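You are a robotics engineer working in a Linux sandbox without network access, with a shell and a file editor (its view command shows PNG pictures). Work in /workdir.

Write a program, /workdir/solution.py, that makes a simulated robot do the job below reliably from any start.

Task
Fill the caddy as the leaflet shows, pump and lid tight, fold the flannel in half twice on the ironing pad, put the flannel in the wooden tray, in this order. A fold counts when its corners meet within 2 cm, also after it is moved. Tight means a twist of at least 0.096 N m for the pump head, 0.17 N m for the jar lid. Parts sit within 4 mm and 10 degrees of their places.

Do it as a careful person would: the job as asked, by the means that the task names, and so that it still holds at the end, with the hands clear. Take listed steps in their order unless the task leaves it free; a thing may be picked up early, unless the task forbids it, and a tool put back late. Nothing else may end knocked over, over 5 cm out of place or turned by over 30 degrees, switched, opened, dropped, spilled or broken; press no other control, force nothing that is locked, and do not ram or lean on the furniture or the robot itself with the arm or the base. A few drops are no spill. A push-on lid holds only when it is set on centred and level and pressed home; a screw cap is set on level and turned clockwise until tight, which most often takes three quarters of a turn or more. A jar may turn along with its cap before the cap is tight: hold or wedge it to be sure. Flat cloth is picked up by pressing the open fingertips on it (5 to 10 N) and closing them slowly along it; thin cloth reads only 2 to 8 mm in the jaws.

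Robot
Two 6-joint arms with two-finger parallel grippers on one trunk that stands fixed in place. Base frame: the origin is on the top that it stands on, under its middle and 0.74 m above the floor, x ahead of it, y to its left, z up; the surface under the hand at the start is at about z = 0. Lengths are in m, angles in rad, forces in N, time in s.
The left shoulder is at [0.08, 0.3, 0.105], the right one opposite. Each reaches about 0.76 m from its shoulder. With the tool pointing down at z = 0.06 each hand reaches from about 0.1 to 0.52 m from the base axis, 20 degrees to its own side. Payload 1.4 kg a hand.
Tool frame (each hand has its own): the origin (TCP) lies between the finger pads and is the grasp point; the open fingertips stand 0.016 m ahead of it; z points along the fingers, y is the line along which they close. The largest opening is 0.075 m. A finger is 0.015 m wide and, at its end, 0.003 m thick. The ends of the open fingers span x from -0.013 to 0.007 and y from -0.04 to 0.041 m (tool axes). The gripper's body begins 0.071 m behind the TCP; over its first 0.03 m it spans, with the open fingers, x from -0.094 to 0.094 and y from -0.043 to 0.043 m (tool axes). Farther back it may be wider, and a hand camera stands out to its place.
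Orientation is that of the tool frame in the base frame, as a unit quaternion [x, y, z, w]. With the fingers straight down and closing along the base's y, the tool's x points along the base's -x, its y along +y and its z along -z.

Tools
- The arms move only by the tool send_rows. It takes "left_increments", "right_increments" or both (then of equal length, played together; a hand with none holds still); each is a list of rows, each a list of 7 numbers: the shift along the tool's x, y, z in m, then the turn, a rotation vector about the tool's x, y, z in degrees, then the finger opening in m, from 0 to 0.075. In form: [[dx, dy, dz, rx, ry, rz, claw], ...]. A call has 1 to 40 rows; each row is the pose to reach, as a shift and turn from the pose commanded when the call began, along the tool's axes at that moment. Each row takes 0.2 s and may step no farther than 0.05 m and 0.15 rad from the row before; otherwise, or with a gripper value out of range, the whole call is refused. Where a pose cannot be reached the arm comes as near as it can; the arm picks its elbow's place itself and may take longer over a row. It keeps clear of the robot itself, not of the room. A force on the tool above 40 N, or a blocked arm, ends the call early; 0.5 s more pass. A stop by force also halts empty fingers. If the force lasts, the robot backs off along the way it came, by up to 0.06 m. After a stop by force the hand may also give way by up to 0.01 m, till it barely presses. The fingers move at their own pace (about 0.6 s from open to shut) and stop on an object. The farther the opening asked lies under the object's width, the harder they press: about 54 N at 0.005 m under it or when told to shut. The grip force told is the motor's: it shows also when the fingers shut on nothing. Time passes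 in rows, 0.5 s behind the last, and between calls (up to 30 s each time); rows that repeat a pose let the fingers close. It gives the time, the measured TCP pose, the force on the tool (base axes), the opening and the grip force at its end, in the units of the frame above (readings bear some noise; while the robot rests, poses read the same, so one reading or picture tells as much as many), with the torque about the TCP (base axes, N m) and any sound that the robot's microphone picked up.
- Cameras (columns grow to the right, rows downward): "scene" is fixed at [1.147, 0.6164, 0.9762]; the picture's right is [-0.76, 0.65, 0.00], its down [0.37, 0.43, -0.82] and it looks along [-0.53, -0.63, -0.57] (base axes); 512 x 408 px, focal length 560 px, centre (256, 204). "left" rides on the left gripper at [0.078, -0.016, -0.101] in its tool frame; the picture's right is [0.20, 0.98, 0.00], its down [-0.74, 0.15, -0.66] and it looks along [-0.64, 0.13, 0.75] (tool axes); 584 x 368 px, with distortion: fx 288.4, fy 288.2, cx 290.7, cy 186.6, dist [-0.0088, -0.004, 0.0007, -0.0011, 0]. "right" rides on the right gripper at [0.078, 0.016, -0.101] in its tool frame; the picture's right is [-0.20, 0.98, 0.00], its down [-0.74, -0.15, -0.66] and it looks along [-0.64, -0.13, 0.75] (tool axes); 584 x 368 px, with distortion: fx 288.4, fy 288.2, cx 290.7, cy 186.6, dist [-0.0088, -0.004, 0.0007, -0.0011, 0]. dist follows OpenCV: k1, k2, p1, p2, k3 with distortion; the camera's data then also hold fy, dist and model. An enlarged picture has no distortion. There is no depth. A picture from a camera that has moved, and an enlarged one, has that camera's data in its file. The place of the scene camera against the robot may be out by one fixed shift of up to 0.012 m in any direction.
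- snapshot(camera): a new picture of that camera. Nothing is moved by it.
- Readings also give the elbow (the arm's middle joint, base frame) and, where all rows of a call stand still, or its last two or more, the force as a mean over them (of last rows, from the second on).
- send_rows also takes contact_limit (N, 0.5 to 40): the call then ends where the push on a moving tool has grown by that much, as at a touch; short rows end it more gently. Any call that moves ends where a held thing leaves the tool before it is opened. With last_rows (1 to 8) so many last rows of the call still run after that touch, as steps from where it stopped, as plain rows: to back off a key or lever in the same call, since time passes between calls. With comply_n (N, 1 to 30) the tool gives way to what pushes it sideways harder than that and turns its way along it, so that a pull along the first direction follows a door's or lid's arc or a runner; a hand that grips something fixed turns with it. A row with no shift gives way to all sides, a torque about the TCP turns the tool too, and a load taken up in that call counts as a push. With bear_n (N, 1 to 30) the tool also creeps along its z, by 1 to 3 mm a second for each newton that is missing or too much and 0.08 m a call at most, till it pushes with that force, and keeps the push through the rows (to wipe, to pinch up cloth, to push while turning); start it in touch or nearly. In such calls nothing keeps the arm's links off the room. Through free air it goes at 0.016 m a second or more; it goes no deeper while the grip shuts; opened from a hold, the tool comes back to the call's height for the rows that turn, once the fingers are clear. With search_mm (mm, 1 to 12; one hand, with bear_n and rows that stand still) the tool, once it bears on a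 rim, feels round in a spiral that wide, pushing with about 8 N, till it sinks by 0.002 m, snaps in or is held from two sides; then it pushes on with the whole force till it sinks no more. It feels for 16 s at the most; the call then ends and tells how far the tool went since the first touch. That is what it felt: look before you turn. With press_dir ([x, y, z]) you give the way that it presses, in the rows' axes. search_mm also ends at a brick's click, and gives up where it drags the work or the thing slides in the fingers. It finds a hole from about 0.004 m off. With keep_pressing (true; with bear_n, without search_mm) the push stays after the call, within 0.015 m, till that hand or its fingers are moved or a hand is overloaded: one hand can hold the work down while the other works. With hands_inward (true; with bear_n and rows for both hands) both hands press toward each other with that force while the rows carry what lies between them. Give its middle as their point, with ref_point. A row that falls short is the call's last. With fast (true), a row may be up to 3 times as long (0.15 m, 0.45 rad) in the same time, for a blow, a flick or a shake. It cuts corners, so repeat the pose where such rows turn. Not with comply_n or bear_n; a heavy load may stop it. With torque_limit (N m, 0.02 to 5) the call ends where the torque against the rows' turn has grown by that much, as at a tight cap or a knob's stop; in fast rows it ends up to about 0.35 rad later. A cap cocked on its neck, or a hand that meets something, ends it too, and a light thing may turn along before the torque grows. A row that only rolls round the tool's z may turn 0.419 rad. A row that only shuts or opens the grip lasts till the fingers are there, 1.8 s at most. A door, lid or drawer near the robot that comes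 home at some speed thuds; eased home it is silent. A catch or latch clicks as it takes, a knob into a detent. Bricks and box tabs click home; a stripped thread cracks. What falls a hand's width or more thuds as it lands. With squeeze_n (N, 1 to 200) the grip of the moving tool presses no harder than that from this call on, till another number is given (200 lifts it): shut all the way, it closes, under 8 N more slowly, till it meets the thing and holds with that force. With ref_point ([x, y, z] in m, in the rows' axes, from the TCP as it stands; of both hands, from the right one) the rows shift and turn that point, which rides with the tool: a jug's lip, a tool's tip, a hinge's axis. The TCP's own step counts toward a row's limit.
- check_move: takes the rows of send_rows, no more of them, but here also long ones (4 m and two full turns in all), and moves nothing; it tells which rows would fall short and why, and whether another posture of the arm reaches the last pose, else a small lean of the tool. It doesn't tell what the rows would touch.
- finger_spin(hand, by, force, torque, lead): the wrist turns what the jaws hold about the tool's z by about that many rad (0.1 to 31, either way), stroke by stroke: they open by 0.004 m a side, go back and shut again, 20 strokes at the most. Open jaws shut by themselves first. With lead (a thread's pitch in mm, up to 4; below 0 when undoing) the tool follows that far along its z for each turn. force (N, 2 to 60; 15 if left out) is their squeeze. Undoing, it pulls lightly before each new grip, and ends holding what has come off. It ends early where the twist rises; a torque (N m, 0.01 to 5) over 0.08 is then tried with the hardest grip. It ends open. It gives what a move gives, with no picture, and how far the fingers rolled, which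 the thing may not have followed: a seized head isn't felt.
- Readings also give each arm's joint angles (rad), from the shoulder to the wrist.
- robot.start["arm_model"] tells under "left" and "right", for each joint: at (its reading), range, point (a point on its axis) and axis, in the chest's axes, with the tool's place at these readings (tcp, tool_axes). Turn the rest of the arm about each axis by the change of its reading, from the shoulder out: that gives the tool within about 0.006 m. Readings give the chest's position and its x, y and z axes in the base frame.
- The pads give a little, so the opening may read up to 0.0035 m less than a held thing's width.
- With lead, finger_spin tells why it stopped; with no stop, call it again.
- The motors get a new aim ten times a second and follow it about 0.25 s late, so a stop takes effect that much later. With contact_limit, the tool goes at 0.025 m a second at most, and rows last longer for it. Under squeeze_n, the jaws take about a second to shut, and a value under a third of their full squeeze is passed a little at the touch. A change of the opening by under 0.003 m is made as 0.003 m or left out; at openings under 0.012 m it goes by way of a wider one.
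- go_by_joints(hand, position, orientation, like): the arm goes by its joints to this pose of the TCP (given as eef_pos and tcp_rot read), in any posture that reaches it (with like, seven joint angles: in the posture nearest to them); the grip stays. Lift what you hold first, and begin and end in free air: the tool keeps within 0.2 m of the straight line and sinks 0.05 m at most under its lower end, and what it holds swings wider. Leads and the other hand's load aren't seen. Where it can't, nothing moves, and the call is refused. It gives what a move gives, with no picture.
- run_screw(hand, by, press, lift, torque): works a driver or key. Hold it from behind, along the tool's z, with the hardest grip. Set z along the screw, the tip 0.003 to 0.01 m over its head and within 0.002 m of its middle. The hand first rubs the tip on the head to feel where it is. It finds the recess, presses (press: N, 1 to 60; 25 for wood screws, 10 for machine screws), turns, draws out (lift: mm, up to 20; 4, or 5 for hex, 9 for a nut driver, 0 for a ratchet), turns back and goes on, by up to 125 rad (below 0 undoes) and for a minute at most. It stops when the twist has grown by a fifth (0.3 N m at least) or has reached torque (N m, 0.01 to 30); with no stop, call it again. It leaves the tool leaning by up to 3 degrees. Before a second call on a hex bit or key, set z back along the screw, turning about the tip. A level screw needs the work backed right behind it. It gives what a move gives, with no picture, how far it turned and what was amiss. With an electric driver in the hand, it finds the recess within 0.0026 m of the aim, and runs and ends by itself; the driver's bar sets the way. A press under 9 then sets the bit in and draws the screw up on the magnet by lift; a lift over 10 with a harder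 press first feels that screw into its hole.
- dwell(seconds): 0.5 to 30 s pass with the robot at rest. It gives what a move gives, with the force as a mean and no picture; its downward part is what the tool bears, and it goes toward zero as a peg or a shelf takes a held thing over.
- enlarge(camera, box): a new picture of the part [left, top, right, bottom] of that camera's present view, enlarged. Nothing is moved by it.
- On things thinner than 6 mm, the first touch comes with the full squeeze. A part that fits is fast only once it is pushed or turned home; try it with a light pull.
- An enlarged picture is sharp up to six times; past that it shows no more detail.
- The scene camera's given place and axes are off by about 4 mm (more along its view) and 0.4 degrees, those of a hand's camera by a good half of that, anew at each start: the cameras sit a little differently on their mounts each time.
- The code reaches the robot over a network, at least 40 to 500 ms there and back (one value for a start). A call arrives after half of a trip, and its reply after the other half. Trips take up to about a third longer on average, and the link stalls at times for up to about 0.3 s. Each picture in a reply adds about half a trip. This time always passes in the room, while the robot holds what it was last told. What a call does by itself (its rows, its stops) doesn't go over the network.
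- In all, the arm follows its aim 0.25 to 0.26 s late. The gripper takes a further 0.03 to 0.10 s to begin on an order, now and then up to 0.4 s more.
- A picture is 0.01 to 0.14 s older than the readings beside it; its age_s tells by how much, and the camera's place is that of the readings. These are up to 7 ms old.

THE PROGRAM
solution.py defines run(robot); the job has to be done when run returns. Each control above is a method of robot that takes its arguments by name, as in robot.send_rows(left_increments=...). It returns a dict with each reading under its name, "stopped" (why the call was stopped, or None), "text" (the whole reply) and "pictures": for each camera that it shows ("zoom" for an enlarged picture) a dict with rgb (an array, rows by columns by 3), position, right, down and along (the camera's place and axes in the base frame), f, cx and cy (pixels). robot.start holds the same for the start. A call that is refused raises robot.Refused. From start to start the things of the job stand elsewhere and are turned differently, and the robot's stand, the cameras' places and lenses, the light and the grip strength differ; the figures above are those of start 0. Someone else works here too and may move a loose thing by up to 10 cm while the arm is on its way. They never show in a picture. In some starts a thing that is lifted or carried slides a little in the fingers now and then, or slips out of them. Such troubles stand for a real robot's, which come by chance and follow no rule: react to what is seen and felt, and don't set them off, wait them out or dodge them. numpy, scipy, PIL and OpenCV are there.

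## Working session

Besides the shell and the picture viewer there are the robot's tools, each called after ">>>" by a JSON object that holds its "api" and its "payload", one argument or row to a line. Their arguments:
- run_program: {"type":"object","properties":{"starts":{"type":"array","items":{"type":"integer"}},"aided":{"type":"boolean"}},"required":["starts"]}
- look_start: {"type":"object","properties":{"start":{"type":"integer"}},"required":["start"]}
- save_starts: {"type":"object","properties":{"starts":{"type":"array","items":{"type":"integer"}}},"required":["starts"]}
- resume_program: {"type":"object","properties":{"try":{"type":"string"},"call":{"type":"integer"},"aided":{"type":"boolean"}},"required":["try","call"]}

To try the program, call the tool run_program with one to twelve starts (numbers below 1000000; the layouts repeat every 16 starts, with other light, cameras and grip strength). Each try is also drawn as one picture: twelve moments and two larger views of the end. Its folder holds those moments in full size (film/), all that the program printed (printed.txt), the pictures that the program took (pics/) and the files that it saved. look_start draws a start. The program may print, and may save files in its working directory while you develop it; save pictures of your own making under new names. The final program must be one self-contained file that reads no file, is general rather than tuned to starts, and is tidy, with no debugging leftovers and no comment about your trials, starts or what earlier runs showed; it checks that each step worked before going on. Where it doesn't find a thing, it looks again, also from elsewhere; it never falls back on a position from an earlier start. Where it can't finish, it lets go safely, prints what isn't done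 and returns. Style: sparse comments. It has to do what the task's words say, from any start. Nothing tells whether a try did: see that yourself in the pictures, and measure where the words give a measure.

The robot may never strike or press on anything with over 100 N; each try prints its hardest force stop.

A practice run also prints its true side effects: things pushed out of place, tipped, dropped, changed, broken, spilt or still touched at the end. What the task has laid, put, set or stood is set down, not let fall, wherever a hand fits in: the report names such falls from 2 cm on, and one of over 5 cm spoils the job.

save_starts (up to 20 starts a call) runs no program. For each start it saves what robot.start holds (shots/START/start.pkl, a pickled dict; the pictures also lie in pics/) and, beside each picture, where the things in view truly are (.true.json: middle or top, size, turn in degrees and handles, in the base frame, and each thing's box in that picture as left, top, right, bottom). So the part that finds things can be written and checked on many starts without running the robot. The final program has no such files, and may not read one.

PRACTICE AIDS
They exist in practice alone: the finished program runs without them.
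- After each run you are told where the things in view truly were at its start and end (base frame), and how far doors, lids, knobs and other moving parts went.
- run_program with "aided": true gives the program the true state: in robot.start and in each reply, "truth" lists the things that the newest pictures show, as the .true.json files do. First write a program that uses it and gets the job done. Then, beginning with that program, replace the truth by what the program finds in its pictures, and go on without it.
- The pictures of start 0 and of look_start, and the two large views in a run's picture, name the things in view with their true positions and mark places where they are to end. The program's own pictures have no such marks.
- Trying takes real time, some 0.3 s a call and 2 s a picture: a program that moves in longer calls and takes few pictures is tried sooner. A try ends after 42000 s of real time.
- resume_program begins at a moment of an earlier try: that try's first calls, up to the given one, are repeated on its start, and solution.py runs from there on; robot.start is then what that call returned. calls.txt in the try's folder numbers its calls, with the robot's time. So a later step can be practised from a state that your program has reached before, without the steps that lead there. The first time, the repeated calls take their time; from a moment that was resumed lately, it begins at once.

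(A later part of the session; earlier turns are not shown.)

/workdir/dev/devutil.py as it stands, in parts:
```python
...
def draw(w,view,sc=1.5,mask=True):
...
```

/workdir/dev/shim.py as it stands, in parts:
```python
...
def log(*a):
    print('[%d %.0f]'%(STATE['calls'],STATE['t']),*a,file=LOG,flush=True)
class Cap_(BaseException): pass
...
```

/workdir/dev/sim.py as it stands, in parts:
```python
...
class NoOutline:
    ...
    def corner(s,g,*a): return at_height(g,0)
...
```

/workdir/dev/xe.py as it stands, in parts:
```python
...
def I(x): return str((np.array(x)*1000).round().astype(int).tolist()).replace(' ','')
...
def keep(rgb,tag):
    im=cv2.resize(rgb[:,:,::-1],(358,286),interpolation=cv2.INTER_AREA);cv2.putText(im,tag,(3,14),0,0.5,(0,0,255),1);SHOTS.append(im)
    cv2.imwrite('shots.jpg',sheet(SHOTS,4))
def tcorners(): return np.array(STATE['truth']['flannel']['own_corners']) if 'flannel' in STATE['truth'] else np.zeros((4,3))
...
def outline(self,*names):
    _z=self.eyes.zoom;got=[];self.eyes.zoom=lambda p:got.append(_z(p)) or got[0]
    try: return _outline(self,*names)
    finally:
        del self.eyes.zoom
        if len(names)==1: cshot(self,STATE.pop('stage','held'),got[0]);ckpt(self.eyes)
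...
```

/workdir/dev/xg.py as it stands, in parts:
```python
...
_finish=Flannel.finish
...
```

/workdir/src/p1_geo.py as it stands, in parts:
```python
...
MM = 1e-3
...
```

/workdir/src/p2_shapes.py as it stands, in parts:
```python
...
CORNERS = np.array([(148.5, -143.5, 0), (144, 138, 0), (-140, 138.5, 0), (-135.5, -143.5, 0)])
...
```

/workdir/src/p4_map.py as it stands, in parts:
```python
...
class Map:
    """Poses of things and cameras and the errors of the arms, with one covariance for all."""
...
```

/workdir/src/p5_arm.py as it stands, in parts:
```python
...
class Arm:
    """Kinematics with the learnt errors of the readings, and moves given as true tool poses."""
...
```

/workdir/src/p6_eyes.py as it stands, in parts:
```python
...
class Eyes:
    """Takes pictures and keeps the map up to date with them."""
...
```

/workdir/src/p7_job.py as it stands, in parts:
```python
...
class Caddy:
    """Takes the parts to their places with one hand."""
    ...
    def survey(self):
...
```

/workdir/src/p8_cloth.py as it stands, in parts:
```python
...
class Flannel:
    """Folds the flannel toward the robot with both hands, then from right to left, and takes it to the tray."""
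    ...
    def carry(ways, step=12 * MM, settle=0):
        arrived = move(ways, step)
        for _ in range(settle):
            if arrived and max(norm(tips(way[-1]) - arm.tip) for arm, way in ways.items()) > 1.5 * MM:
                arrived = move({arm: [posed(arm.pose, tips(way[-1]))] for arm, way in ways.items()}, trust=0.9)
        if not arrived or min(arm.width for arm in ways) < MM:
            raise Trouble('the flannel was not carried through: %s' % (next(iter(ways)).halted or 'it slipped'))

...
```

```bash
cd /workdir; cat src/p8_cloth.py src/p9_run.py; cat dev/mk.sh
```

```text
# ---------------------------------------------------------------- the flannel
# u runs away from the robot and v to its left, both along the cloth's sides.

SIDE = 0.282
SPAN = 0.207
PAD = 0.1645


def heading(direction):
    return np.arctan2(direction[1], direction[0])


def at_height(p, z):
    return p * [1, 1, 0] + z * MM * Z


def arc(A, B):
    """Poses that carry a hem over from A to B without dragging the cloth below."""
    shares = np.linspace(0, 1, 7)[1:, None]
    shares = 0.6 * shares + 0.2 * (1 - np.cos(np.pi * shares))
    rise = 0.035 * (np.sin(np.pi * shares) + 1 - abs(2 * shares - 1))
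    return posed(A @ small(shares * between(A, B)), tips(A) + shares * (tips(B) - tips(A)) + rise * Z)


class Outline:
    """The flannel's outline in a view, where no arm is in front of it."""

    def __init__(self, view):
        fine = cv2.resize(view.purple, None, fx=2, fy=2, interpolation=cv2.INTER_CUBIC)
        if not view.cloth.any():
            raise Trouble('the flannel is not in sight')
        level = max(0.3 * np.median(view.purple[view.cloth]), 0.05)
        patches = cv2.findContours((fine > level).astype(np.uint8), cv2.RETR_EXTERNAL, cv2.CHAIN_APPROX_NONE)[0]
        least = max([1000] + [0.15 * cv2.contourArea(patch) for patch in patches])
        patches = [(patch[:, 0] - 0.5) / 2 for patch in patches if cv2.contourArea(patch) > least]
        if not patches:
            raise Trouble('the flannel is not in sight')
        uv = np.array([np.vstack([np.roll(patch, k, 0) for patch in patches]) for k in (0, 6, -6)])
        self.eye, self.open = place_of(view.T), ~view.look_up(view.covered, uv[0])
        self.rays = np.dstack([(uv - view.centre) / view.f, np.ones(uv.shape[:2])]) @ view.T[:3, :3].T

    def points(self, z):
        return self.eye + self.rays * (z * MM - self.eye[2]) / self.rays[..., 2:]

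    def extent(self, u, low, high):
        """The least rectangle round it: its middle, its axis nearest to u, and its sizes along and across that."""
        P = np.array([self.points(z)[0, self.open | (self.open.mean() < 0.3)] for z in (low, high)])
        angle = cv2.minAreaRect(P[0, :, :2].astype(np.float32) / MM)[2] * DEG
        axes = turn(Z, heading(u) + wrap(angle - heading(u), np.pi / 2))[:3, :3]
        first, last = (P @ axes).min(1).max(0), (P @ axes).max(1).min(0)
        return at_height(axes @ (first + last) / 2, 0), axes[:, 0], (last - first)[:2]

    def beyond(self, point, outward, low, high, reach=0.035):
        """How far outward of the point the side beside it lies; a side that faces the camera shows its low edge."""
        P = self.points(low if (self.eye - point) @ outward > 0 else high) - point
        beside = (abs(P[0] @ np.cross(Z, outward)) < 15 * MM) & (abs(P[0] @ outward) < reach)
        beside &= self.open & (abs(unit(P[1] - P[2]) @ outward) < 0.5)
        return np.median(P[0, beside] @ outward) if beside.sum() > 10 else 0

    def corner(self, guess, inward, insets, high, reach=0.035):
        """A corner near the guess, from where its two sides lie at these distances from it."""
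        for _ in range(2):
            for a, b, inset in zip(inward, inward[::-1], insets):
                guess = guess - a * self.beyond(guess + inset * MM * b, -a, 23.5, high, reach)
        return at_height(guess, 0)


class Flannel:
    """Folds the flannel toward the robot with both hands, then from right to left, and takes it to the tray."""

    def __init__(self, world, eyes, right, left):
        self.world, self.eyes, self.right, self.left = world, eyes, right, left
        self.u = X

    @property
    def axes(self):
        return self.u, np.cross(Z, self.u)

    def look(self, arm):
        self.eyes.look([self.eyes.hand(arm), self.eyes.around(self.world['pad'], 0.19)])

    def outline(self, *names):
        corners = [carry(self.world[name], 1.15 * SHAPES[name].points) for name in names]
        view = self.eyes.zoom(np.vstack(corners + [points + 0.04 * Z for points in corners]))
        self.world.aim(view)
        return Outline(view)

    def close_up(self, spot):
        """The outline as the left hand's camera sees it from over a spot."""
        arm, T = self.left, aimed(heading(self.u), 0)
        arm.go(arm.within_reach((shift(at_height(spot, 185) - place_of(T @ arm.mount)) @ T)[None])[0])
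        view = self.eyes.hand(arm)
        self.eyes.look([view, self.eyes.around(self.world['pad'], 0.19)])
        return Outline(view)

    def drift(self, name, least=4 * MM):
        """How the pad or the tray has been moved since the last look, or None."""
        before = self.world[name]
        self.eyes.look([self.eyes.around(before, 0.21)])
        after = self.world[name]
        if norm(place_of(after) - place_of(before)) > least:
            return shift(place_of(after)) @ turn(Z, wrap(yaw_of(after) - yaw_of(before), np.pi / 2)) @ shift(-place_of(before))

    def level(self, arm, p, yaw, room=0.25):
        """Fingertips level at p and closing across the bearing yaw, as upright as the joints allow."""
        poses = posed(aimed(heading(self.u) + yaw * DEG, np.arange(0, 46, 2) * DEG), p)
        rooms = [arm.joints(poses @ shift(side * Y))[1] for side in (-0.03, 0, 0.03)]
        return poses[np.minimum(np.min(rooms, 0), room).argmax()]

    def hover(self, arm, T, width):
        """Looks from over a pose, which tells how the arm errs there."""
        arm.claw, arm.gripping = width, False
        arm.go(arm.within_reach(raised(T, 0.04)[None])[0])
        self.look(arm)

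    def pinch(self, arm, T, width, inner, force, least):
        """Presses the open fingertips on the cloth and shuts them; the finger on the inner side keeps its place."""
        def press(rows):
            return arm.send(rows, bear_n=force, press_dir=(-arm.command[2, :3]).tolist(), squeeze_n=40)

        for force in (force, force + 1, force + 3):
            arm.glide(raised(T, 7 * MM), 8 * MM)
            arm.settle(raised(T, 6 * MM), END, 0.7 * MM, 2)
            press([[0] * 6 + [width]] * 8)
            arm.claw, arm.gripping = 0, True
            for _ in range(5):
                way = inner @ arm.command[:3, :3] / 2
                claws = np.r_[np.arange(arm.width - 8 * MM, 13 * MM, -8 * MM), 0, 0, 0]
                shifts = np.outer(arm.width + 8 * MM - np.maximum(claws - 8 * MM, 6 * MM), way)
                if press(np.c_[shifts, 0 * shifts, claws].tolist()):
                    break
            if arm.width > least * MM:
                return
            arm.jaws(width)
            arm.glide(raised(arm.pose, 0.025))
            arm.command = arm.reading
        raise Trouble('the %s hand gets no hold of the flannel' % arm.name)

    @staticmethod
    def carry(ways, step=12 * MM, settle=0):
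        arrived = move(ways, step)
        for _ in range(settle):
            if arrived and max(norm(tips(way[-1]) - arm.tip) for arm, way in ways.items()) > 1.5 * MM:
                arrived = move({arm: [posed(arm.pose, tips(way[-1]))] for arm, way in ways.items()}, trust=0.9)
        if not arrived or min(arm.width for arm in ways) < MM:
            raise Trouble('the flannel was not carried through: %s' % (next(iter(ways)).halted or 'it slipped'))

    def lift(self, arms, height):
        self.carry({arm: [raised(arm.pose, height)] for arm in arms})
        for arm in arms:
            arm.command = arm.reading

    def lay(self, goals):
        """Carries what the hands hold over to these poses, and after the pad should that be moved meanwhile."""
        self.carry({arm: arc(arm.pose, goal) for arm, goal in goals.items()}, 15 * MM, 2)
        drift = self.drift('pad')
        if drift is not None:
            self.u = drift[:3, :3] @ self.u
            self.carry({arm: [raised(goal, 0.02), raised(drift @ goal, 0.02), drift @ goal] for arm, goal in goals.items()}, settle=2)

    @staticmethod
    def let_go(arms, width, back):
        for arm in arms:
            arm.claw, arm.gripping = width, False
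        play({arm: np.array([arm.solve(arm.command)] * 3) for arm in arms})
        for arm in arms:
            move({arm: [raised(arm.pose @ shift(-away * Z), up) for away, up in ((0.03, 0.003), (back, 0.04))]})

    def give_up(self):
        """Lowers whatever cloth the hands hold, and lets it go."""
        arms = [arm for arm in (self.right, self.left) if arm.gripping]
        if arms:
            move({arm: [posed(arm.pose, at_height(arm.tip, min(arm.tip[2] / MM + 8, 50)))] for arm in arms}, trust=1)
            self.let_go(arms, 0.05, 0.04)

    def park(self, arm):
        spot, yaw = ((0.19, 0, 0), 0) if arm is self.left else ((0.14, -0.04, 0), -40)
        rest = posed(aimed(yaw * DEG, 0), at_height(arm.foot + spot, 125))
        if norm(arm.tip - tips(rest)) > 0.03:
            arm.go(arm.within_reach(rest[None])[0])

    def stand_clear(self):
        self.park(self.left)
        self.park(self.right)

    def far_grips(self):
        """The right hand takes the far side next to its corner, the left hand takes its corner on the diagonal."""
        corners = carry(self.world['flannel'], CORNERS * MM) + 25 * MM * Z
        self.u = unit(np.cross(corners[2] - corners[3], Z))
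        u, v = self.axes
        return (leaned(self.level(self.right, corners[0] + 43 * MM * v - 16 * MM * u, -90, 0.05), -u, 3),
                leaned(self.level(self.left, corners[1] - 21.5 * MM * unit(u + v), -45), -unit(u + v), 3)), corners

    def near_grips(self, middle, held):
        """Where the hands lay the far corners on the near ones; they lean so that the corners flop outward."""
        u, v = self.axes
        spots = [middle + (length + short * MM) * u + aside * MM * v for length, short, aside in zip(held, (0, 5), (-91, 114))]
        tools = [posed(aimed(heading(u) - yaw * DEG, 0), at_height(p, 42)) for p, yaw in zip(spots, (90, 135))]
        return [leaned(T, T[:3, 1], 40) for T in tools]

    def first_fold(self):
        arms = right, left = self.right, self.left
        widths = 57 * MM, 67 * MM
        if 'flannel' not in self.world.things and not self.eyes.find(
                'flannel', [self.eyes.around(self.world['pad'], 0.21)], self.world['pad'] @ turn(Z, -yaw_of(self.world['pad'])), 0.1, 0.5, 0.3):
            raise Trouble('the flannel does not lie flat')
        for i, arm in enumerate(arms):
            near = self.far_grips()[1][2:].mean(0)
            pull = np.clip(0.225 - near[0], 0.03, 0.07)
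            self.hover(arm, self.near_grips(near + pull * self.u, (0.043, 0.035))[i], 0.05)
            self.hover(arm, self.far_grips()[0][i], widths[i])
        grips, (u, v) = self.far_grips()[0], self.axes
        self.world.forget('flannel')
        self.pinch(left, grips[1], widths[1], -unit(u + v), 6, 1.5)
        self.pinch(right, grips[0], widths[0], -u, 6, 1.5)
        if self.drift('pad', 8 * MM) is not None:
            raise Trouble('the pad was moved')
        self.lift(arms, 12 * MM)
        slack = SPAN - (left.tip - right.tip) @ v
        taut = {arm: shift(4 * MM * Z + side * slack / 2 * v) @ arm.pose for arm, side in zip(arms, (-1, 1))}
        self.carry({arm: [T, shift(pull * u + 4 * MM * v + 8 * MM * Z) @ T] for arm, T in taut.items()}, settle=1)
        outline = self.outline('pad')
        near = [outline.corner(arm.tip - length * MM * u - side * inset * MM * v, (u, side * v), (22, 22), 27.3, 0.015)
                for arm, length, inset, side in zip(arms, (238.5, 247.5), (38, 35), (1, -1))]
        self.u = unit(np.cross(near[1] - near[0], Z))
        goals = self.near_grips(np.mean(near, 0), [SIDE - (arm.tip - p) @ self.u for arm, p in zip(arms, near)])
        self.carry({arm: [shift(15 * MM * Z - 20 * MM * u) @ arm.pose] for arm in arms})
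        self.lay(dict(zip(arms, goals)))
        self.let_go(arms, 0.03, 0.036)

    def second_fold(self, outline, middle, size):
        arm, (u, v) = self.right, self.axes
        ends = [outline.corner(middle - size[0] / 2 * u - side * size[1] / 2 * v, (u, side * v), insets, 32.5)
                for side, insets in ((1, (22, 25)), (-1, (45, 50)))]
        self.u = unit(np.cross(ends[1] - ends[0], Z))
        u, v = self.axes

        def landing(end, held):
            return leaned(posed(aimed(heading(u), 0), at_height(end + 0.046 * u - held * v, 50)), -v, 45)

        self.hover(arm, landing(ends[1] - 0.02 * v, 0.055), 0.05)
        grip = leaned(self.level(arm, at_height(ends[0] + 0.05 * u + 0.022 * v, 31), 0), v, 6)
        self.hover(arm, grip, OPEN)
        self.pinch(arm, grip, OPEN, v, 8, 5)
        if self.drift('pad', 8 * MM) is not None:
            raise Trouble('the pad was moved')
        self.lift([arm], 12 * MM)
        self.carry({arm: [shift(0.01 * Z - 0.03 * v) @ arm.pose]})
        end = ends[1] + ((arm.tip - ends[1]) @ v + 0.232) * v
        end = self.close_up(end - 0.05 * u + 0.045 * v).corner(end, (u, -v), (22, 22), 32) + 3.5 * MM * u + 5 * MM * v
        self.park(self.left)
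        goal = landing(end, SIDE - (end - arm.tip) @ v)
        self.carry({arm: [shift(15 * MM * Z + 20 * MM * v) @ arm.pose]})
        self.lay({arm: goal})
        self.let_go([arm], 0.03, 0.07)

    def axes_of(self, name):
        T = self.world[name]
        self.u = turn(Z, heading(self.u) + wrap(yaw_of(T) - heading(self.u), np.pi / 2))[:3, 0]
        return place_of(T), *self.axes

    def dustpan(self, lip, lean, width=OPEN):
        """The left hand leaning toward the pad, with its lower fingertip at the lip."""
        u, v = self.axes
        T = leaned(aimed(heading(u), 0), -v, lean)
        return posed(T, lip - width / 2 * T[:3, 1])

    def take_stack(self, outline):
        """Pushes the stack's open end over the pad's side into the left hand, which shuts on all its layers."""
        right, left = self.right, self.left
        pad, u, v = self.axes_of('pad')
        middle, _, size = outline.extent(u, 23.5, 42)
        fold, end = (middle + side * size[1] / 2 * v for side in (-1, 1))
        fold, end = fold - v * outline.beyond(fold, -v, 30, 36), end + v * outline.beyond(end - 0.03 * u, v, 23.5, 42)
        push = (pad - end) @ v + PAD + 17 * MM

        def lip(out, z):
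            pad = place_of(self.world['pad'])
            return at_height(middle - 0.03 * u + ((pad - middle) @ v + PAD + out * MM) * v, z)

        def pusher(along, z=28):
            return posed(aimed(heading(-v), -18 * DEG), at_height(fold + along * v, z))

        leans = np.arange(55, 34, -2)
        gaps = left.clearance(np.array([self.dustpan(lip(5.5, 11), lean) for lean in leans]), OPEN, {'pad': 1})
        lean = leans[np.minimum(gaps, 3 * MM).argmax()]
        self.hover(right, pusher(-0.025), OPEN)
        self.hover(left, self.dustpan(lip(5.5, 11), lean), OPEN)
        if norm(place_of(self.world['pad']) - pad) > 8 * MM:
            raise Trouble('the pad was moved')
        for arm, T in ((left, self.dustpan(lip(5.5, 11), lean)), (right, pusher(-0.025))):
            arm.glide(T, 10 * MM)
            arm.settle(T, END, MM, 2)
        for _ in range(4):
            move({right: [pusher(push)]}, 6 * MM)
            view = self.eyes.hand(left)
            self.world.aim(view)
            short = -Outline(view).beyond(lip(13, 0) - 0.015 * u, v, 23, 23, 0.05)
            if short < 3.5 * MM:
                break
            push += short
        move({right: [pusher(push - 0.03, 30), pusher(push - 0.05, 90)]})
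        self.shut(lip, lean)
        if left.width < 7.5 * MM:
            raise Trouble('the left hand gets no hold of the flannel')
        self.park(right)

    def shut(self, lip, lean):
        left = self.left
        widths = np.linspace(OPEN, 0.012, 9)
        path = [self.dustpan(lip(out, z), lean, width) for out, z, width in zip(
            np.interp(range(9), (0, 2, 8), (5.5, 5, -8)), np.interp(range(9), (0, 2, 8), (14, 22, 40)), widths)]
        left.claw, left.gripping = 0, True
        left.send(np.c_[np.array(left.rows(left.joints(np.array(path))[0]))[:, :6], widths].tolist(), squeeze_n=40)
        left.jaws(0, 40)

    def to_tray(self, outline):
        """Lifts the stack by its open end and trails it down into the tray."""
        arm = self.left
        self.take_stack(outline)
        v = self.axes[1]
        self.carry({arm: [shift(0.03 * Z + 0.005 * v) @ arm.pose]})
        arm.command = arm.reading

        def over_tray(along, z, lean):
            middle, u, v = self.axes_of('tray')
            T = leaned(posed(aimed(heading(u), 0), at_height(middle - 0.028 * u + along * MM * v, z)), -v, lean)
            return posed(turn(Z, 6 * DEG) @ T, tips(T) + (along - 45) * MM * np.tan(-6 * DEG) * u)

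        self.carry({arm: [posed(arm.pose, at_height(arm.tip + 0.03 * v, 150)), over_tray(-35, 160, 45)]}, 18 * MM)
        self.drift('tray')
        self.carry({arm: [over_tray(*key) for key in ((-35, 160, 45), (-35, 120, 45), (0, 80, 45), (32, 45, 50), (45, 22, 50))]}, 11 * MM)
        self.let_go([arm], 0.04, 0.05)

    def square(self):
        """Pushes the stack by its fold against the tray's wall, which evens the layers at its open end."""
        arm = self.left

        def behind(along, z):
            middle, u, v = self.axes_of('tray')
            T = leaned(posed(aimed(heading(u), 0), at_height(middle - 0.018 * u + along * MM * v, z)), -v, 8)
            return arm.within_reach(T[None])[0]

        arm.claw = 2 * MM
        for _ in range(3):
            arm.go(behind(-89, 55))
            if 'tray' not in self.eyes.look([self.eyes.hand(arm), self.eyes.around(self.world['tray'], 0.15)]):
                break
        arm.stroke(behind(-89, 36))(behind(-89, 9))
        along = -30 if arm.tip[2] < 16 * MM else -71
        if along > -71:
            move({arm: [behind(along, 9)]}, 6 * MM)
        move({arm: [behind(along - 18, arm.tip[2] / MM + 1), behind(along - 20, 65)]}, 8 * MM)

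    def survey(self):
        """Finds what an arm has hidden so far, with the left arm swung out of the way if need be."""
        for bearing in (None, 60, -10, 90):
            if bearing is not None:
                self.left.go(posed(aimed(bearing * DEG, 0), at_height(self.left.foot + 0.22 * turn(Z, bearing * DEG)[:3, 0], 150)))
            if not self.missing():
                return
            self.eyes.find_furniture(self.eyes.scene())
            if not self.missing():
                return
        raise Trouble('not found: ' + ', '.join(self.missing()))

    def missing(self):
        return [name for name in ('flannel', 'pad', 'tray') if name not in self.world.things]

    def finish(self):
        """Does whichever step the flannel's outline calls for, till it lies folded in the tray."""
        world, reason, squared = self.world, 'the flannel is not in the tray', False
        self.stand_clear()
        self.survey()
        for _ in range(8):
            try:
                self.stand_clear()
                self.eyes.look([self.eyes.hand(self.right), self.eyes.scene()])
                middle = self.outline('pad', 'tray').extent(self.u, 20, 30)[0]
                place = min(('pad', 'tray'), key=lambda name: norm(place_of(world[name]) - middle))
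                outline = self.outline(place)
                middle, self.u, size = outline.extent(self.u, *((23.5, 40) if place == 'pad' else (10, 30)))
                if place == 'tray' and squared:
                    if size.max() < 0.2 and norm(place_of(world['tray']) - middle) < 0.05:
                        return
                    reason = 'the flannel does not lie folded in the tray'
                    break
                elif place == 'tray':
                    squared = True
                    self.square()
                elif size.min() > 0.21:
                    self.first_fold()
                elif size.max() > 0.21:
                    self.second_fold(outline, middle, size)
                else:
                    self.to_tray(outline)
            except Trouble as error:
                reason = str(error)
                self.give_up()
        raise Trouble(reason)




def run(robot):
    world = Map()
    eyes = Eyes(robot, world)
    right, left = Arm(robot, 'right', world), Arm(robot, 'left', world)
    caddy, flannel = Caddy(world, eyes, right), Flannel(world, eyes, right, left)
    undone = []

    def attempt(what, step, *args):
        try:
            step(*args)
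            return True
        except Exception as error:
            undone.append(what)
            print('Not done: %s (%s).' % (what, error))
            with suppress(Exception):
                caddy.give_up()
                flannel.give_up()

    if attempt('the whole job', caddy.survey):
        for name, part in PARTS.items():
            if 'the ' + part.base in undone:
                undone.append('the ' + name)
                print('Not done: the %s (its base is missing).' % name)
            else:
                attempt('the ' + name, caddy.install, name)
        attempt('the flannel', flannel.finish)
    attempt('clearing the hands', flannel.stand_clear)
#!/bin/bash
cd /workdir; cat src/p*.py "$@" > solution.py; python -c "import ast;ast.parse(open('solution.py').read())"
```

```bash
cd /workdir; cat dev/devutil.py dev/shim.py | head -150; ls runs | tail -14; ls runs/046_start144 | head -50; ls -la --time-style=full-iso runs/046_start144/log.txt runs/046_start155/log.txt solution.py; nproc
```

```text
import pickle,time,glob
np.set_printoptions(precision=4,suppress=True,linewidth=200)
NAMES={'dispenser bottle':'bottle','hand cream jar':'jar','tealight holder':'holder','red tealight':'tealight','amber glass shade':'shade','soap dish':'dish','slatted soap rest':'rest','honey soap':'soap','jar lid':'lid','bamboo caddy':'caddy','pump block':'block','ironing pad':'pad','wooden tray':'tray','caddy leaflet':'leaflet'}
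def truth_poses(things):
    P={}
    for t in things:
        n=NAMES.get(t['name'])
        if n:
            c=t.get('centre',t.get('top'));P[n]=shift([c[0],c[1],0])@turn(Z,np.radians(t['yaw']-(90 if n in('caddy','leaflet') else 0)))
        if n=='block': P['pump']=shift([c[0],c[1],0.054])@turn(Z,np.radians(t['yaw']-90))
    return P
def draw(w,view,sc=1.5,mask=True):
    im=cv2.resize(view.rgb[:,:,::-1],None,fx=sc,fy=sc,interpolation=cv2.INTER_CUBIC)
    im=(255*(im/255.)**0.8).astype(np.uint8)
    if mask:
        cs=cv2.findContours(view.mask.astype(np.uint8),cv2.RETR_LIST,cv2.CHAIN_APPROX_NONE)[0]
        cv2.drawContours(im,[((c+0.5)*sc).astype(np.int32) for c in cs],-1,(255,255,0),1)
    if not hasattr(view,'seen'): view.seen=w.in_sight(view)
    for name,shape,index,T,J in w.models(view):
        uv=view.project(carry(T,shape.outline(place_of(inv(T)@view.T),index)))
        m=getattr(view,'match',{}).get(name);m=np.ones(len(uv)) if m is None or len(m)!=len(uv) else m
        for u,k in zip(uv,m): cv2.circle(im,tuple((((u+0.5)*sc-0.5)*8).round().astype(int)),7,(0,255,0) if k>0.5 else (255,0,255),-1,cv2.LINE_AA,3)
    return im
def sheet(ims,cols):
    h=max(i.shape[0] for i in ims);w=max(i.shape[1] for i in ims);rows=-(-len(ims)//cols)
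    S=np.zeros((rows*h,cols*w,3),np.uint8)
    for k,i in enumerate(ims): S[k//cols*h:k//cols*h+i.shape[0],k%cols*w:k%cols*w+i.shape[1]]=i
    return S
class Fake:
    def __init__(s,start): s.start=start

def state_of(eyes):
    w=eyes.world
    return dict(world={k:v for k,v in vars(w).items() if k!='arms'},eyes={k:v for k,v in vars(eyes).items() if k not in('robot','world','whole')},
        arms={n:{k:({a:b for a,b in v.items() if a!='pictures'} if k=='reply' else v) for k,v in vars(a).items() if k not in('robot','world','body_skin')} for n,a in w.arms.items()})
def rebuild(d,robot=None,whole=None):
    w=Map();vars(w).update(d['world'])
    e=Eyes.__new__(Eyes);vars(e).update(d['eyes'],robot=robot,world=w,whole=whole and View(whole,'scene'))
    for n,v in d['arms'].items():
        a=Arm.__new__(Arm);vars(a).update(v,robot=robot,world=w,body_skin=np.vstack([skin(p,14) for p in hand_pieces(1 if n=='right' else -1)]));w.arms[n]=a
    return w,e,w.arms['right'],w.arms['left']
def load_look(folder,k):
    d=pickle.load(open('%s/look%03d.pkl'%(folder,k),'rb'));w,e,R,L=rebuild(d['state'])
    vs=[]
    for c,p in d['views']:
        calls=[int(l.split()[0]) for l in open(folder+'/calls.txt') if l.split()[-1] in('enlarge','snapshot')]
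        files=sorted([f for f in glob.glob(folder+'/pics/*.png') if '/000_' not in f],key=lambda f:int(f.split('/')[-1].split('_')[0]))
        fs=[files[calls.index(p['call'])-len(calls)]] if 'call' in p else [folder+'/pics/000_%s.png'%c.split()[0]]
        p['rgb']=cv2.imread(fs[0])[:,:,::-1];vs.append(View(p,c))
    return w,e,R,L,vs,d['truth']

# ======== dev shim
import os, sys, time, pickle, traceback
LOG=open('log.txt','w');STATE=dict(calls=0,truth={},t=0,pic=0)
def log(*a):
    print('[%d %.0f]'%(STATE['calls'],STATE['t']),*a,file=LOG,flush=True)
class Cap_(BaseException): pass
class Spy:
    def __init__(s,robot): s.r=robot;s.start=robot.start;s.Refused=robot.Refused;s.note(robot.start)
    def note(s,r):
        if r.get('truth'):
            for t in r['truth']: STATE['truth'][t['name']]=t
        STATE['t']=r.get('time',STATE['t'])
    def __getattr__(s,n):
        f=getattr(s.r,n)
        def g(**k):
            if STATE['t']>STATE.get('cap',2300): raise Cap_('cap')
            r=f(**k);STATE['calls']+=1;s.note(r)
            for c,p in (r.get('pictures') or {}).items(): p['file']=os.path.abspath('pics/%03d_%s.png'%(STATE['calls'],c));p['call']=STATE['calls']
            if n not in('snapshot','enlarge'):
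                hs=[h for h in('left','right') if h+'_increments' in k] or [k.get('hand','right')]
                rows=k.get(hs[0]+'_increments',[])
                extra=[l for l in r['text'].split('\n') if not l.startswith(('left_','right_','time','chest','right joints allow','left joints allow'))]
                log('  ',n,len(rows),{a:(np.round(b,2).tolist() if isinstance(b,list) else b) for a,b in k.items() if 'incr' not in a},
                    *['%s p%s F%s M%s w%.1f g%.0f'%(h[0],(np.array(r[h+'_eef_pos'])*1000).round(1),np.array(r[h+'_wrist_force']),np.array(r[h+'_torque']),r[h+'_gripper_width']*1000,r[h+'_gripper_force']) for h in hs],r['stopped'] or '',' | '.join(extra)[:400])
            return r
        return g
def errors(w):
    out=[]
    for t in STATE['truth'].values():
        n=NAMES.get(t['name'],'pump' if t['name']=='pump head' else None)
        if n in w.things and n not in('leaflet','pad','tray'):
            h={'pump':0}.get(n,t['size'][2]/2);c=carry(w[n],h*Z[None])[0];e=(c-t['centre'])*1000
            if n=='pump': e[2]=(w[n][2,3]+0.040-t['foot_top_z'][1])*1000;e[:2]=0
            if norm(e)>2.5: out.append('%s%s'%(n,e.round(0).astype(int)))
    return ' '.join(out)
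_vinit=View.__init__
def vinit(s,p,c): _vinit(s,p,c);s.picture=p
View.__init__=vinit
def ckpt(eyes,tag=''):
    pickle.dump(dict(state_of(eyes),whole=eyes.whole.picture,S=STATE),open('ckpt%d.pkl'%STATE['calls'],'wb'));log('CKPT',STATE['calls'],tag)
def resume(robot,path):
    d=pickle.load(open(path,'rb'));STATE.update(d['S'])
    return rebuild(d,robot,d['whole'])
def tr(*names):
    return ' '.join('%s%s y%.0f t%.0f'%(n.split()[-1],(np.array(t['centre'])*1000).round().astype(int),t['yaw'],t['tilt']) for n,t in STATE['truth'].items() if any(k in n for k in names))
_look=Eyes.look
def look(self,views,pushed=None):
    pickle.dump(dict(touched=pushed,state=state_of(self),truth=STATE['truth'],views=[(v.camera,{k:x for k,x in v.picture.items() if k!='rgb'}) for v in views]),open('look%03d.pkl'%(STATE['pic']+1),'wb'))
    t0=time.process_time();m=_look(self,views,pushed);w=self.world
    held=[a.held for a in w.arms.values() if a.held]
    STATE['pic']+=1
    log('look#%d'%STATE['pic'],'cpu %.1f'%(time.process_time()-t0),'MOVED %s'%list(m) if m else '',' || '.join(' '.join('%s%.0f'%(n[:3],10*a.mean()) for n,a in v.match.items()) for v in views),'ERR',errors(w))
    cv2.imwrite('look%03d.jpg'%STATE['pic'],sheet([draw(w,v,1.3) for v in views[:2]],2),[cv2.IMWRITE_JPEG_QUALITY,85])
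    return m
Eyes.look=look
def traced(cls,*names):
    for n in names:
        def mk(n,f):
            def g(self,*a,**k):
                t0=time.process_time();log('>',n,*[x for x in a if isinstance(x,(str,float,int))]);r=f(self,*a,**k)
                show=lambda x:('Grip(m%.1f pitch%.0f yaw%.0f side%d way%s)'%(x.merit*1000,x.pitch/DEG,np.degrees(np.arctan2(-x.tool[0,1],x.tool[1,1])),x.side,x.way.round(1)) if isinstance(x,Grip) else ' '.join(map(show,x)) if isinstance(x,tuple) else str(place_of(x)) if isinstance(x,np.ndarray) and x.shape==(4,4) else str(x))
                log('<',n,show(r),'cpu %.1f'%(time.process_time()-t0))
                if n in('survey','install','bring'): ckpt(self.eyes,n)
                return r
            return g
        if hasattr(cls,n): setattr(cls,n,mk(n,getattr(cls,n)))
traced(Caddy,'survey','plan','grasp','sweep','bring','release','install')

_run=run
def run(robot):
    try: globals().get('experiment',_run)(Spy(robot))
    except (Exception,Cap_):
        log(traceback.format_exc());print(traceback.format_exc()[-90:])
045_start142
045_start143
046_start144
046_start145
046_start146
046_start147
046_start148
046_start149
046_start150
046_start151
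046_start152
046_start153
046_start154
046_start155
calls.txt
ckpt12.pkl
ckpt46.pkl
ckpt6.pkl
ckpt60.pkl
film
film.png
log.txt
look001.jpg
look001.pkl
look002.jpg
look002.pkl
look003.jpg
look003.pkl
look004.jpg
look004.pkl
look005.jpg
look005.pkl
look006.jpg
look006.pkl
look007.jpg
look007.pkl
look008.jpg
look008.pkl
look009.jpg
look009.pkl
look010.jpg
look010.pkl
look011.jpg
look011.pkl
look012.jpg
look012.pkl
look013.jpg
look013.pkl
look014.pkl
pics
printed.txt
shot012.pkl
shot046.pkl
shot060.pkl
shots.jpg
solution.py
-rw-r--r-- 1 agent agent  11722 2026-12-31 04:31:46.144377368 +0000 runs/046_start144/log.txt
-rw-r--r-- 1 agent agent  11139 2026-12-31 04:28:26.066184397 +0000 runs/046_start155/log.txt
-rw-r--r-- 1 agent agent 127632 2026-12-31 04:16:37.704339051 +0000 solution.py
2
```

```bash
cd /workdir; cat dev/xl.py; cat /tmp/f2.py | head -30
```

```text
START=int(os.getcwd().split('start')[-1]) if 'start' in os.getcwd() else 0
def spread_(): c=tcorners();return 1000*norm(c[:,None,:2]-c[:,:2],axis=-1).max()
_shut=Flannel.shut
def shut(F,lip,lean):
    keep(F.eyes.hand(F.left).rgb,'hand');c=tcorners()[[2,1,0,3]]
    pad=STATE['truth'].get('ironing pad',dict(centre=0));v=F.axes[1]
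    log('@ PU',I((c-pad.get('centre',pad.get('top')))@v-PAD),'z',I(c[:,2]),'%.0f'%spread_())
    _shut(F,lip,lean)
    log('@ SH l%d w%.1f'%(lean,F.left.width*1000),I(F.left.tip-lip(0,0)))
Flannel.shut=shut
_beyond=Outline.beyond
def beyond(O,p,o,lo,hi,reach=.035):
    r=_beyond(O,p,o,lo,hi,reach)
    if reach==.05: log('@ OV %.0f'%(13+r*1000))
    return r
Outline.beyond=beyond
_route=Arm.route
def route(a,g):
    p=_route(a,g)
    if a.held: f=(p@a.world.value[a.held])[:,2,3]*1000;log('   route %.0f/%.0f'%(f.max(),f[-1]))
    return p
Arm.route=route
import glob,re,numpy as np,json
D=[]
for f in sorted(glob.glob('runs/0[34]*_start*/log.txt')):
    if int(f[5:8])<41: continue
    s=open(f).read()
    i=s.find('> second_fold');j=s.find('@ SEC')
    if i<0 or j<0 or '142' in f: continue
    seg=s[i:j+70]
    F=np.array(json.loads(re.search(r'@ F1 (\S+)',s)[1]));sec=re.search(r'@ SEC (\S+) \*\*(\d+)',s);S=np.array(json.loads(sec[1]))
    nr=re.findall(r'nip r (\S+) w(\S+)',seg)[-1]
    cs=re.findall(r'corner (\S+) from guess (\S+)',seg)
    held=np.array(json.loads(re.findall(r'# held (\S+)',seg)[-1]));ff=np.array(json.loads(re.findall(r'# first_fold (\S+)',s)[-1]))
    d=S[2:].mean(0)-S[:2].mean(0)
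    D.append(np.r_[F.ravel(),S[1]-S[0],S[3]-S[2],d,int(sec[2])])
    e=[(np.array(json.loads(c[0]))-t)[:2] for c,t in zip(cs[-3:],(ff[3],ff[2],held[2]))]
    print(f[5:8],f[14:-8].rjust(3),'F1',str(F.tolist()).replace(' ','').ljust(20),'L',S[1]-S[0],'R',S[3]-S[2],'d',d,sec[2],'w',nr[1],'err',*e,cs[-1][1])
D=np.array(D);ok=abs(D[:,2])<25
np.set_printoptions(precision=1,suppress=True,linewidth=200)
print(D[ok].mean(0));print(D[ok].std(0));np.set_printoptions(precision=2);print(np.corrcoef(D[ok].T)[:4])
```

```bash
cd /workdir; cat > dev/xm.py <<'EOF'

_close=Flannel.close_up;_hand=Eyes.hand;LAST=[0]
def hand(e,a): LAST[0]=_hand(e,a);return LAST[0]
Eyes.hand=hand
def close_up(F,spot):
    O=_close(F,spot)
    try:
        keep(draw(F.world,LAST[0],1)[:,:,::-1],'close');u,v=F.axes;S=F.outline('pad');g=spot+.05*u-.045*v;c=tcorners();B=np.array(F.axes)
        log('@ CU',I(B@(O.corner(g,(u,-v),(22,22),32)-OFF[0]-c[2])),'scene',I(B@(S.corner(g,(u,-v),(45,50),32)-OFF[0]-c[2])),'eye',I(B@(O.eye-g)))
    except Exception: log(traceback.format_exc())
    return O
Flannel.close_up=close_up
OFF=[0]
_ff=Flannel.first_fold
def first_fold(F):
    if 'flannel' in F.world.things and STATE['truth']: OFF[0]=np.r_[carry(F.world['flannel'],CORNERS*MM)[:,:2].mean(0)-tcorners()[:,:2].mean(0),0]
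    _ff(F)
Flannel.first_fold=first_fold
def to_tray(F,o): raise Cap_('enough')
Flannel.to_tray=to_tray
def cloth_only(robot):
    world=Map();eyes=Eyes(robot,world);R,L=Arm(robot,'right',world),Arm(robot,'left',world);STATE['cap']=430
    STATE['stage']='flat'
    Caddy(world,eyes,R).survey();F=Flannel(world,eyes,R,L);_finish(F);log('@ DONE')
experiment=cloth_only
EOF
grep -n 'SEC' dev/x[eg].py; cat dev/xg.py | head -60; dev/mk.sh dev/devutil.py dev/shim.py dev/xe.py dev/xg.py dev/xl.py dev/xm.py; cat dev/sim.py | head -50
```

```text
def TT(): return {NAMES.get(n,'pump' if n=='pump head' else n):t for n,t in STATE['truth'].items()}
def dyaw(a,b): return TT()[a]['yaw']-TT()[b]['yaw'] if a in TT() else 0
def caddy_at(): return I(STATE['truth']['bamboo caddy']['centre'][:2])+'%.0f'%STATE['truth']['bamboo caddy']['yaw'] if STATE['truth'] else ''
_lower=Caddy.lower
def lower(self,part,target):
    name=self.arm.held;STATE['stirs']=0
    t=STATE['t'];ok=_lower(self,part,target);T=inv(target())@self.world[name]
    log('@ LOW',name[:4],'s%d'%STATE['stirs'],'ok' if ok else 'FAIL',I(T[:3,3]),'t%.0f'%(tilt_of(T)/DEG),caddy_at());return ok
Caddy.lower=lower
_stir=Caddy.stir
def stir(self,part,target,*a):
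    STATE['stirs']=STATE.get('stirs',0)+1;_stir(self,part,target,*a);log('   stirred',(place_of(inv(target())@self.world[self.arm.held])*1000).round(1))
Caddy.stir=stir
_stroke=Arm.stroke
def stroke(self,g,way=Z):
    f=_stroke(self,g,way);log('   stroke0 miss',((self.tip-tips(g))*1000).round(1))
    def again(g): f(g);log('   stroke miss',((self.tip-tips(g))*1000).round(1));STATE['goal']=g
    return again
Arm.stroke=stroke
_jaws=Arm.jaws
def jaws(self,claw,squeeze=None):
    a=self.tip;_jaws(self,claw,squeeze)
    if squeeze and 'goal' in STATE: log('@ GR',((a-tips(STATE['goal']))*1000).round(1),'%.1f'%((self.tip-tips(STATE['goal']))[2]*1000))
Arm.jaws=jaws
_twist=Caddy.twist
def twist(self,a,push):
    name=self.arm.held;d=dyaw(name,PARTS[name].base);r=_twist(self,a,push)
    log('@ TW',name,'%.0f N%.0f'%(a/DEG,push),r,'before %.0f'%(d%360),caddy_at());return r
Caddy.twist=twist
def report():
    T=TT()
    if not T: return
    c=T['caddy'];C=shift(np.array(c['centre'])*[1,1,0])@turn(Z,np.radians(c['yaw']-90));out=[]
    for n,p in PARTS.items():
        root=n
        while PARTS[root].base!='caddy': root=PARTS[root].base
        if n in T: out.append('%s%s'%(n[:3],I(np.r_[(carry(inv(C),np.array([T[n]['centre']]))[0]-np.array(PARTS[root].seat)*MM)[:2],T[n]['foot_top_z'][1]])))
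    log('@ END',*out,'nozzle %.0f'%(T['pump']['yaw']-c['yaw']),caddy_at())
_finish=Flannel.finish
def finish(self):
    report();STATE['stage']='flat';_finish(self);log('@ DONE')
Flannel.finish=finish
_ins=Caddy.install
def ins(self,n): _ins(self,n);log('@ T',n[:4],'%.0f'%STATE['t'])
Caddy.install=ins
"kinematic dry run: perfect arms, no pictures"
exec(open('/workdir/dev/t6.py').read().split("if __name__")[0])
def why(a,tt,wd):
    g=a.clearance(tt,wd,dict(pad=1,flannel=1,tray=.004));T=tt[g.argmin()];q=a.joints(T)[0];fr=a.true_frames(q);o=[b for b in a.world.arms.values() if b is not a][0]
    parts={'hand':carry(T,a.body_skin)};parts.update({'link%d'%i:carry(fr[j],p) for i,(j,p) in enumerate(LINK_SKINS)})
    r=[(convex(pc)(P).min(),n,'piece%d'%k) for n,P in parts.items() for k,pc in enumerate(o.pieces())]+[(np.hypot(P[:,0],P[:,1]).min()-.025,n,'post') for n,P in parts.items()]
    b=min(r);return '%.0f %s %s'%(b[0]*1000,*b[1:]),(a.joints(tt)[0][a.joints(tt)[1].argmin()]/DEG).round()
class Dry:
    def __init__(s,w): s.w=w;s.n=0
    def send_rows(s,**k):
        r=dict(stopped=None,text='')
        for n,a in s.w.arms.items():
            T=a.command;wd=a.width
            if n+'_increments' in k:
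                rows=np.array(k[n+'_increments'],float);json.dumps(k);P=small(rows[:,:6]*([1]*3+[DEG]*3));D=between(np.vstack([np.eye(4)[None],P[:-1]]),P)
                assert len(rows)<=40 and norm(D[:,:3],axis=1).max()<.05 and norm(D[:,3:],axis=1).max()<.15,(norm(D[:,:3],axis=1).max(),norm(D[:,3:],axis=1).max())
                Ts=a.command@P;T=Ts[-1];wd=max(rows[-1,6],.008);s.n+=len(rows)*.2+.7
                q=a.solve(Ts);tt=a.tool(q);room=a.joints(tt)[1].min();gap=a.clearance(tt,wd,dict(pad=1,flannel=1,tray=.004)).min()
                if room<.1 or gap<.012 and s.where=="tray" or gap<.002: print('   ',n,s.where,'room %.2f gap %.0f'%(room,gap*1000),place_of(T),why(a,tt,wd))
            r.update({n+'_gripper_width':wd,n+'_tcp_rot':Rotation.from_matrix(T[:3,:3]).as_quat(),n+'_eef_pos':T[:3,3]})
        return r
class NoOutline:
    _p=Arm.pressing;Arm.pressing=lambda s,path,point,f:NoOutline._p(s,path,point,0*f)
    def corner(s,g,*a): return at_height(g,0)
for st in eval(sys.argv[1]+','):
    w,E,R,L=truemap(st);rb=Dry(w);R.robot=L.robot=rb;t0=time.time()
    f=[t for t in json.load(open(f'shots/{st}/pics/000_scene.true.json'))['things'] if t['name']=='flannel'][0];c=np.array(f['own_corners']);d=c[0]-c[3]+c[1]-c[2]
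    w.set('flannel',shift(c.mean(0)*[1,1,0])@turn(Z,np.arctan2(d[1],d[0]))@shift(-CORNERS.mean(0)*MM),ON_TABLE)
    if 'tray' not in w.things: w.set('tray',shift([.3,.1,0]),ON_TABLE)
    for n,p in PARTS.items(): w.set(n,seat_of(n),ON_TABLE,p.base)
    w.aim=lambda v:0;Outline=lambda v:NoOutline();F=Flannel(w,E,R,L);F.look=lambda a:None;F.drift=lambda *a:None;E.look=lambda *a:[];E.hand=E.around=lambda *a:0;F.outline=lambda *a:NoOutline();m=place_of(w['flannel'])
    print(st)
    rb.where='clear';F.stand_clear();rb.where='f1';F.first_fold();rb.where='clear';F.stand_clear();u,v=F.axes;m=m+(np.clip(.225-m[0]+.138,.03,.07)-.07)*u
    rb.where='f2';F.second_fold(NoOutline(),m,np.array([.145,.29]));rb.where='clear';F.stand_clear()
    rb.where='tray';NoOutline.extent=lambda s,*a:[m+.04*v,0,[.145,.145]];NoOutline.beyond=lambda *a:0;F.to_tray(NoOutline());F.stand_clear();rb.where='sq';F.square();F.stand_clear();print('   sim %.0f s, cpu %.0f'%(rb.n,time.time()-t0),flush=True)
```

```bash
cd /workdir; cat dev/xe.py
```

```text
SHOTS=[]
def I(x): return str((np.array(x)*1000).round().astype(int).tolist()).replace(' ','')
def variant():
    if not STATE['truth']: return -1
    C=np.array([[324,-249],[297,-300],[319,-263],[293,-262],[310,-254],[309,-246],[305,-259],[294,-261],[331,-259],[312,-304],[322,-287],[331,-239],[309,-305],[327,-246],[329,-242],[299,-311]])
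    return int(norm(C-np.array(STATE['truth']['flannel']['centre'][:2])*1000,axis=1).argmin())
def keep(rgb,tag):
    im=cv2.resize(rgb[:,:,::-1],(358,286),interpolation=cv2.INTER_AREA);cv2.putText(im,tag,(3,14),0,0.5,(0,0,255),1);SHOTS.append(im)
    cv2.imwrite('shots.jpg',sheet(SHOTS,4))
def tcorners(): return np.array(STATE['truth']['flannel']['own_corners']) if 'flannel' in STATE['truth'] else np.zeros((4,3))
def cshot(F,tag,view=None):
    view=view or F.eyes.around(F.world['pad'],.17,.1);keep(view.rgb,tag);c=tcorners();B=np.array(F.axes);log('#',tag,I(c))
    pickle.dump(dict(state=state_of(F.eyes),picture=view.picture,corners=c,tag=tag),open('shot%03d.pkl'%STATE['calls'],'wb'))
    if tag=='first_fold': log('@ F1',I([B@(c[3]-c[0]),B@(c[2]-c[1])]))
    if tag in('second_fold','to_tray','square'): log('@',tag[:3].upper(),I([B@(c[i]-c.mean(0))*[1,-1] for i in(2,1,0,3)]),'**%.0f**'%(1000*norm(c[:,None,:2]-c[:,:2],axis=-1).max()))
_outline=Flannel.outline
def outline(self,*names):
    _z=self.eyes.zoom;got=[];self.eyes.zoom=lambda p:got.append(_z(p)) or got[0]
    try: return _outline(self,*names)
    finally:
        del self.eyes.zoom
        if len(names)==1: cshot(self,STATE.pop('stage','held'),got[0]);ckpt(self.eyes)
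Flannel.outline=outline
def staged(n):
    f=getattr(Flannel,n)
    def g(self,*a):
        log('>',n,*[I(x) for x in a[1:]]);f(self,*a);STATE['stage']=n
    setattr(Flannel,n,g)
for n in('first_fold','second_fold','to_tray','square'): staged(n)
_pinch=Flannel.pinch
def pinch(self,arm,T,*a):
    _pinch(self,arm,T,*a);log('@ nip',arm.name[0],I(np.array(self.axes)@(arm.tip-tips(T))),'w%.1f'%(arm.width*1000))
Flannel.pinch=pinch
_corner=Outline.corner
def corner(self,guess,inward,*a):
    r=_corner(self,guess,inward,*a);log('corner',I(r),'from guess',I(np.array(inward)@(r-guess)));return r
Outline.corner=corner
_letgo=Flannel.let_go
def let_go(self,arms,*a):
    if STATE.get('more'): cshot(self,'laid')
    _letgo(arms,*a)
Flannel.let_go=let_go
_ti0=Trouble.__init__
def ti0(s,m): log('@ !!',m);_ti0(s,m)
Trouble.__init__=ti0
```

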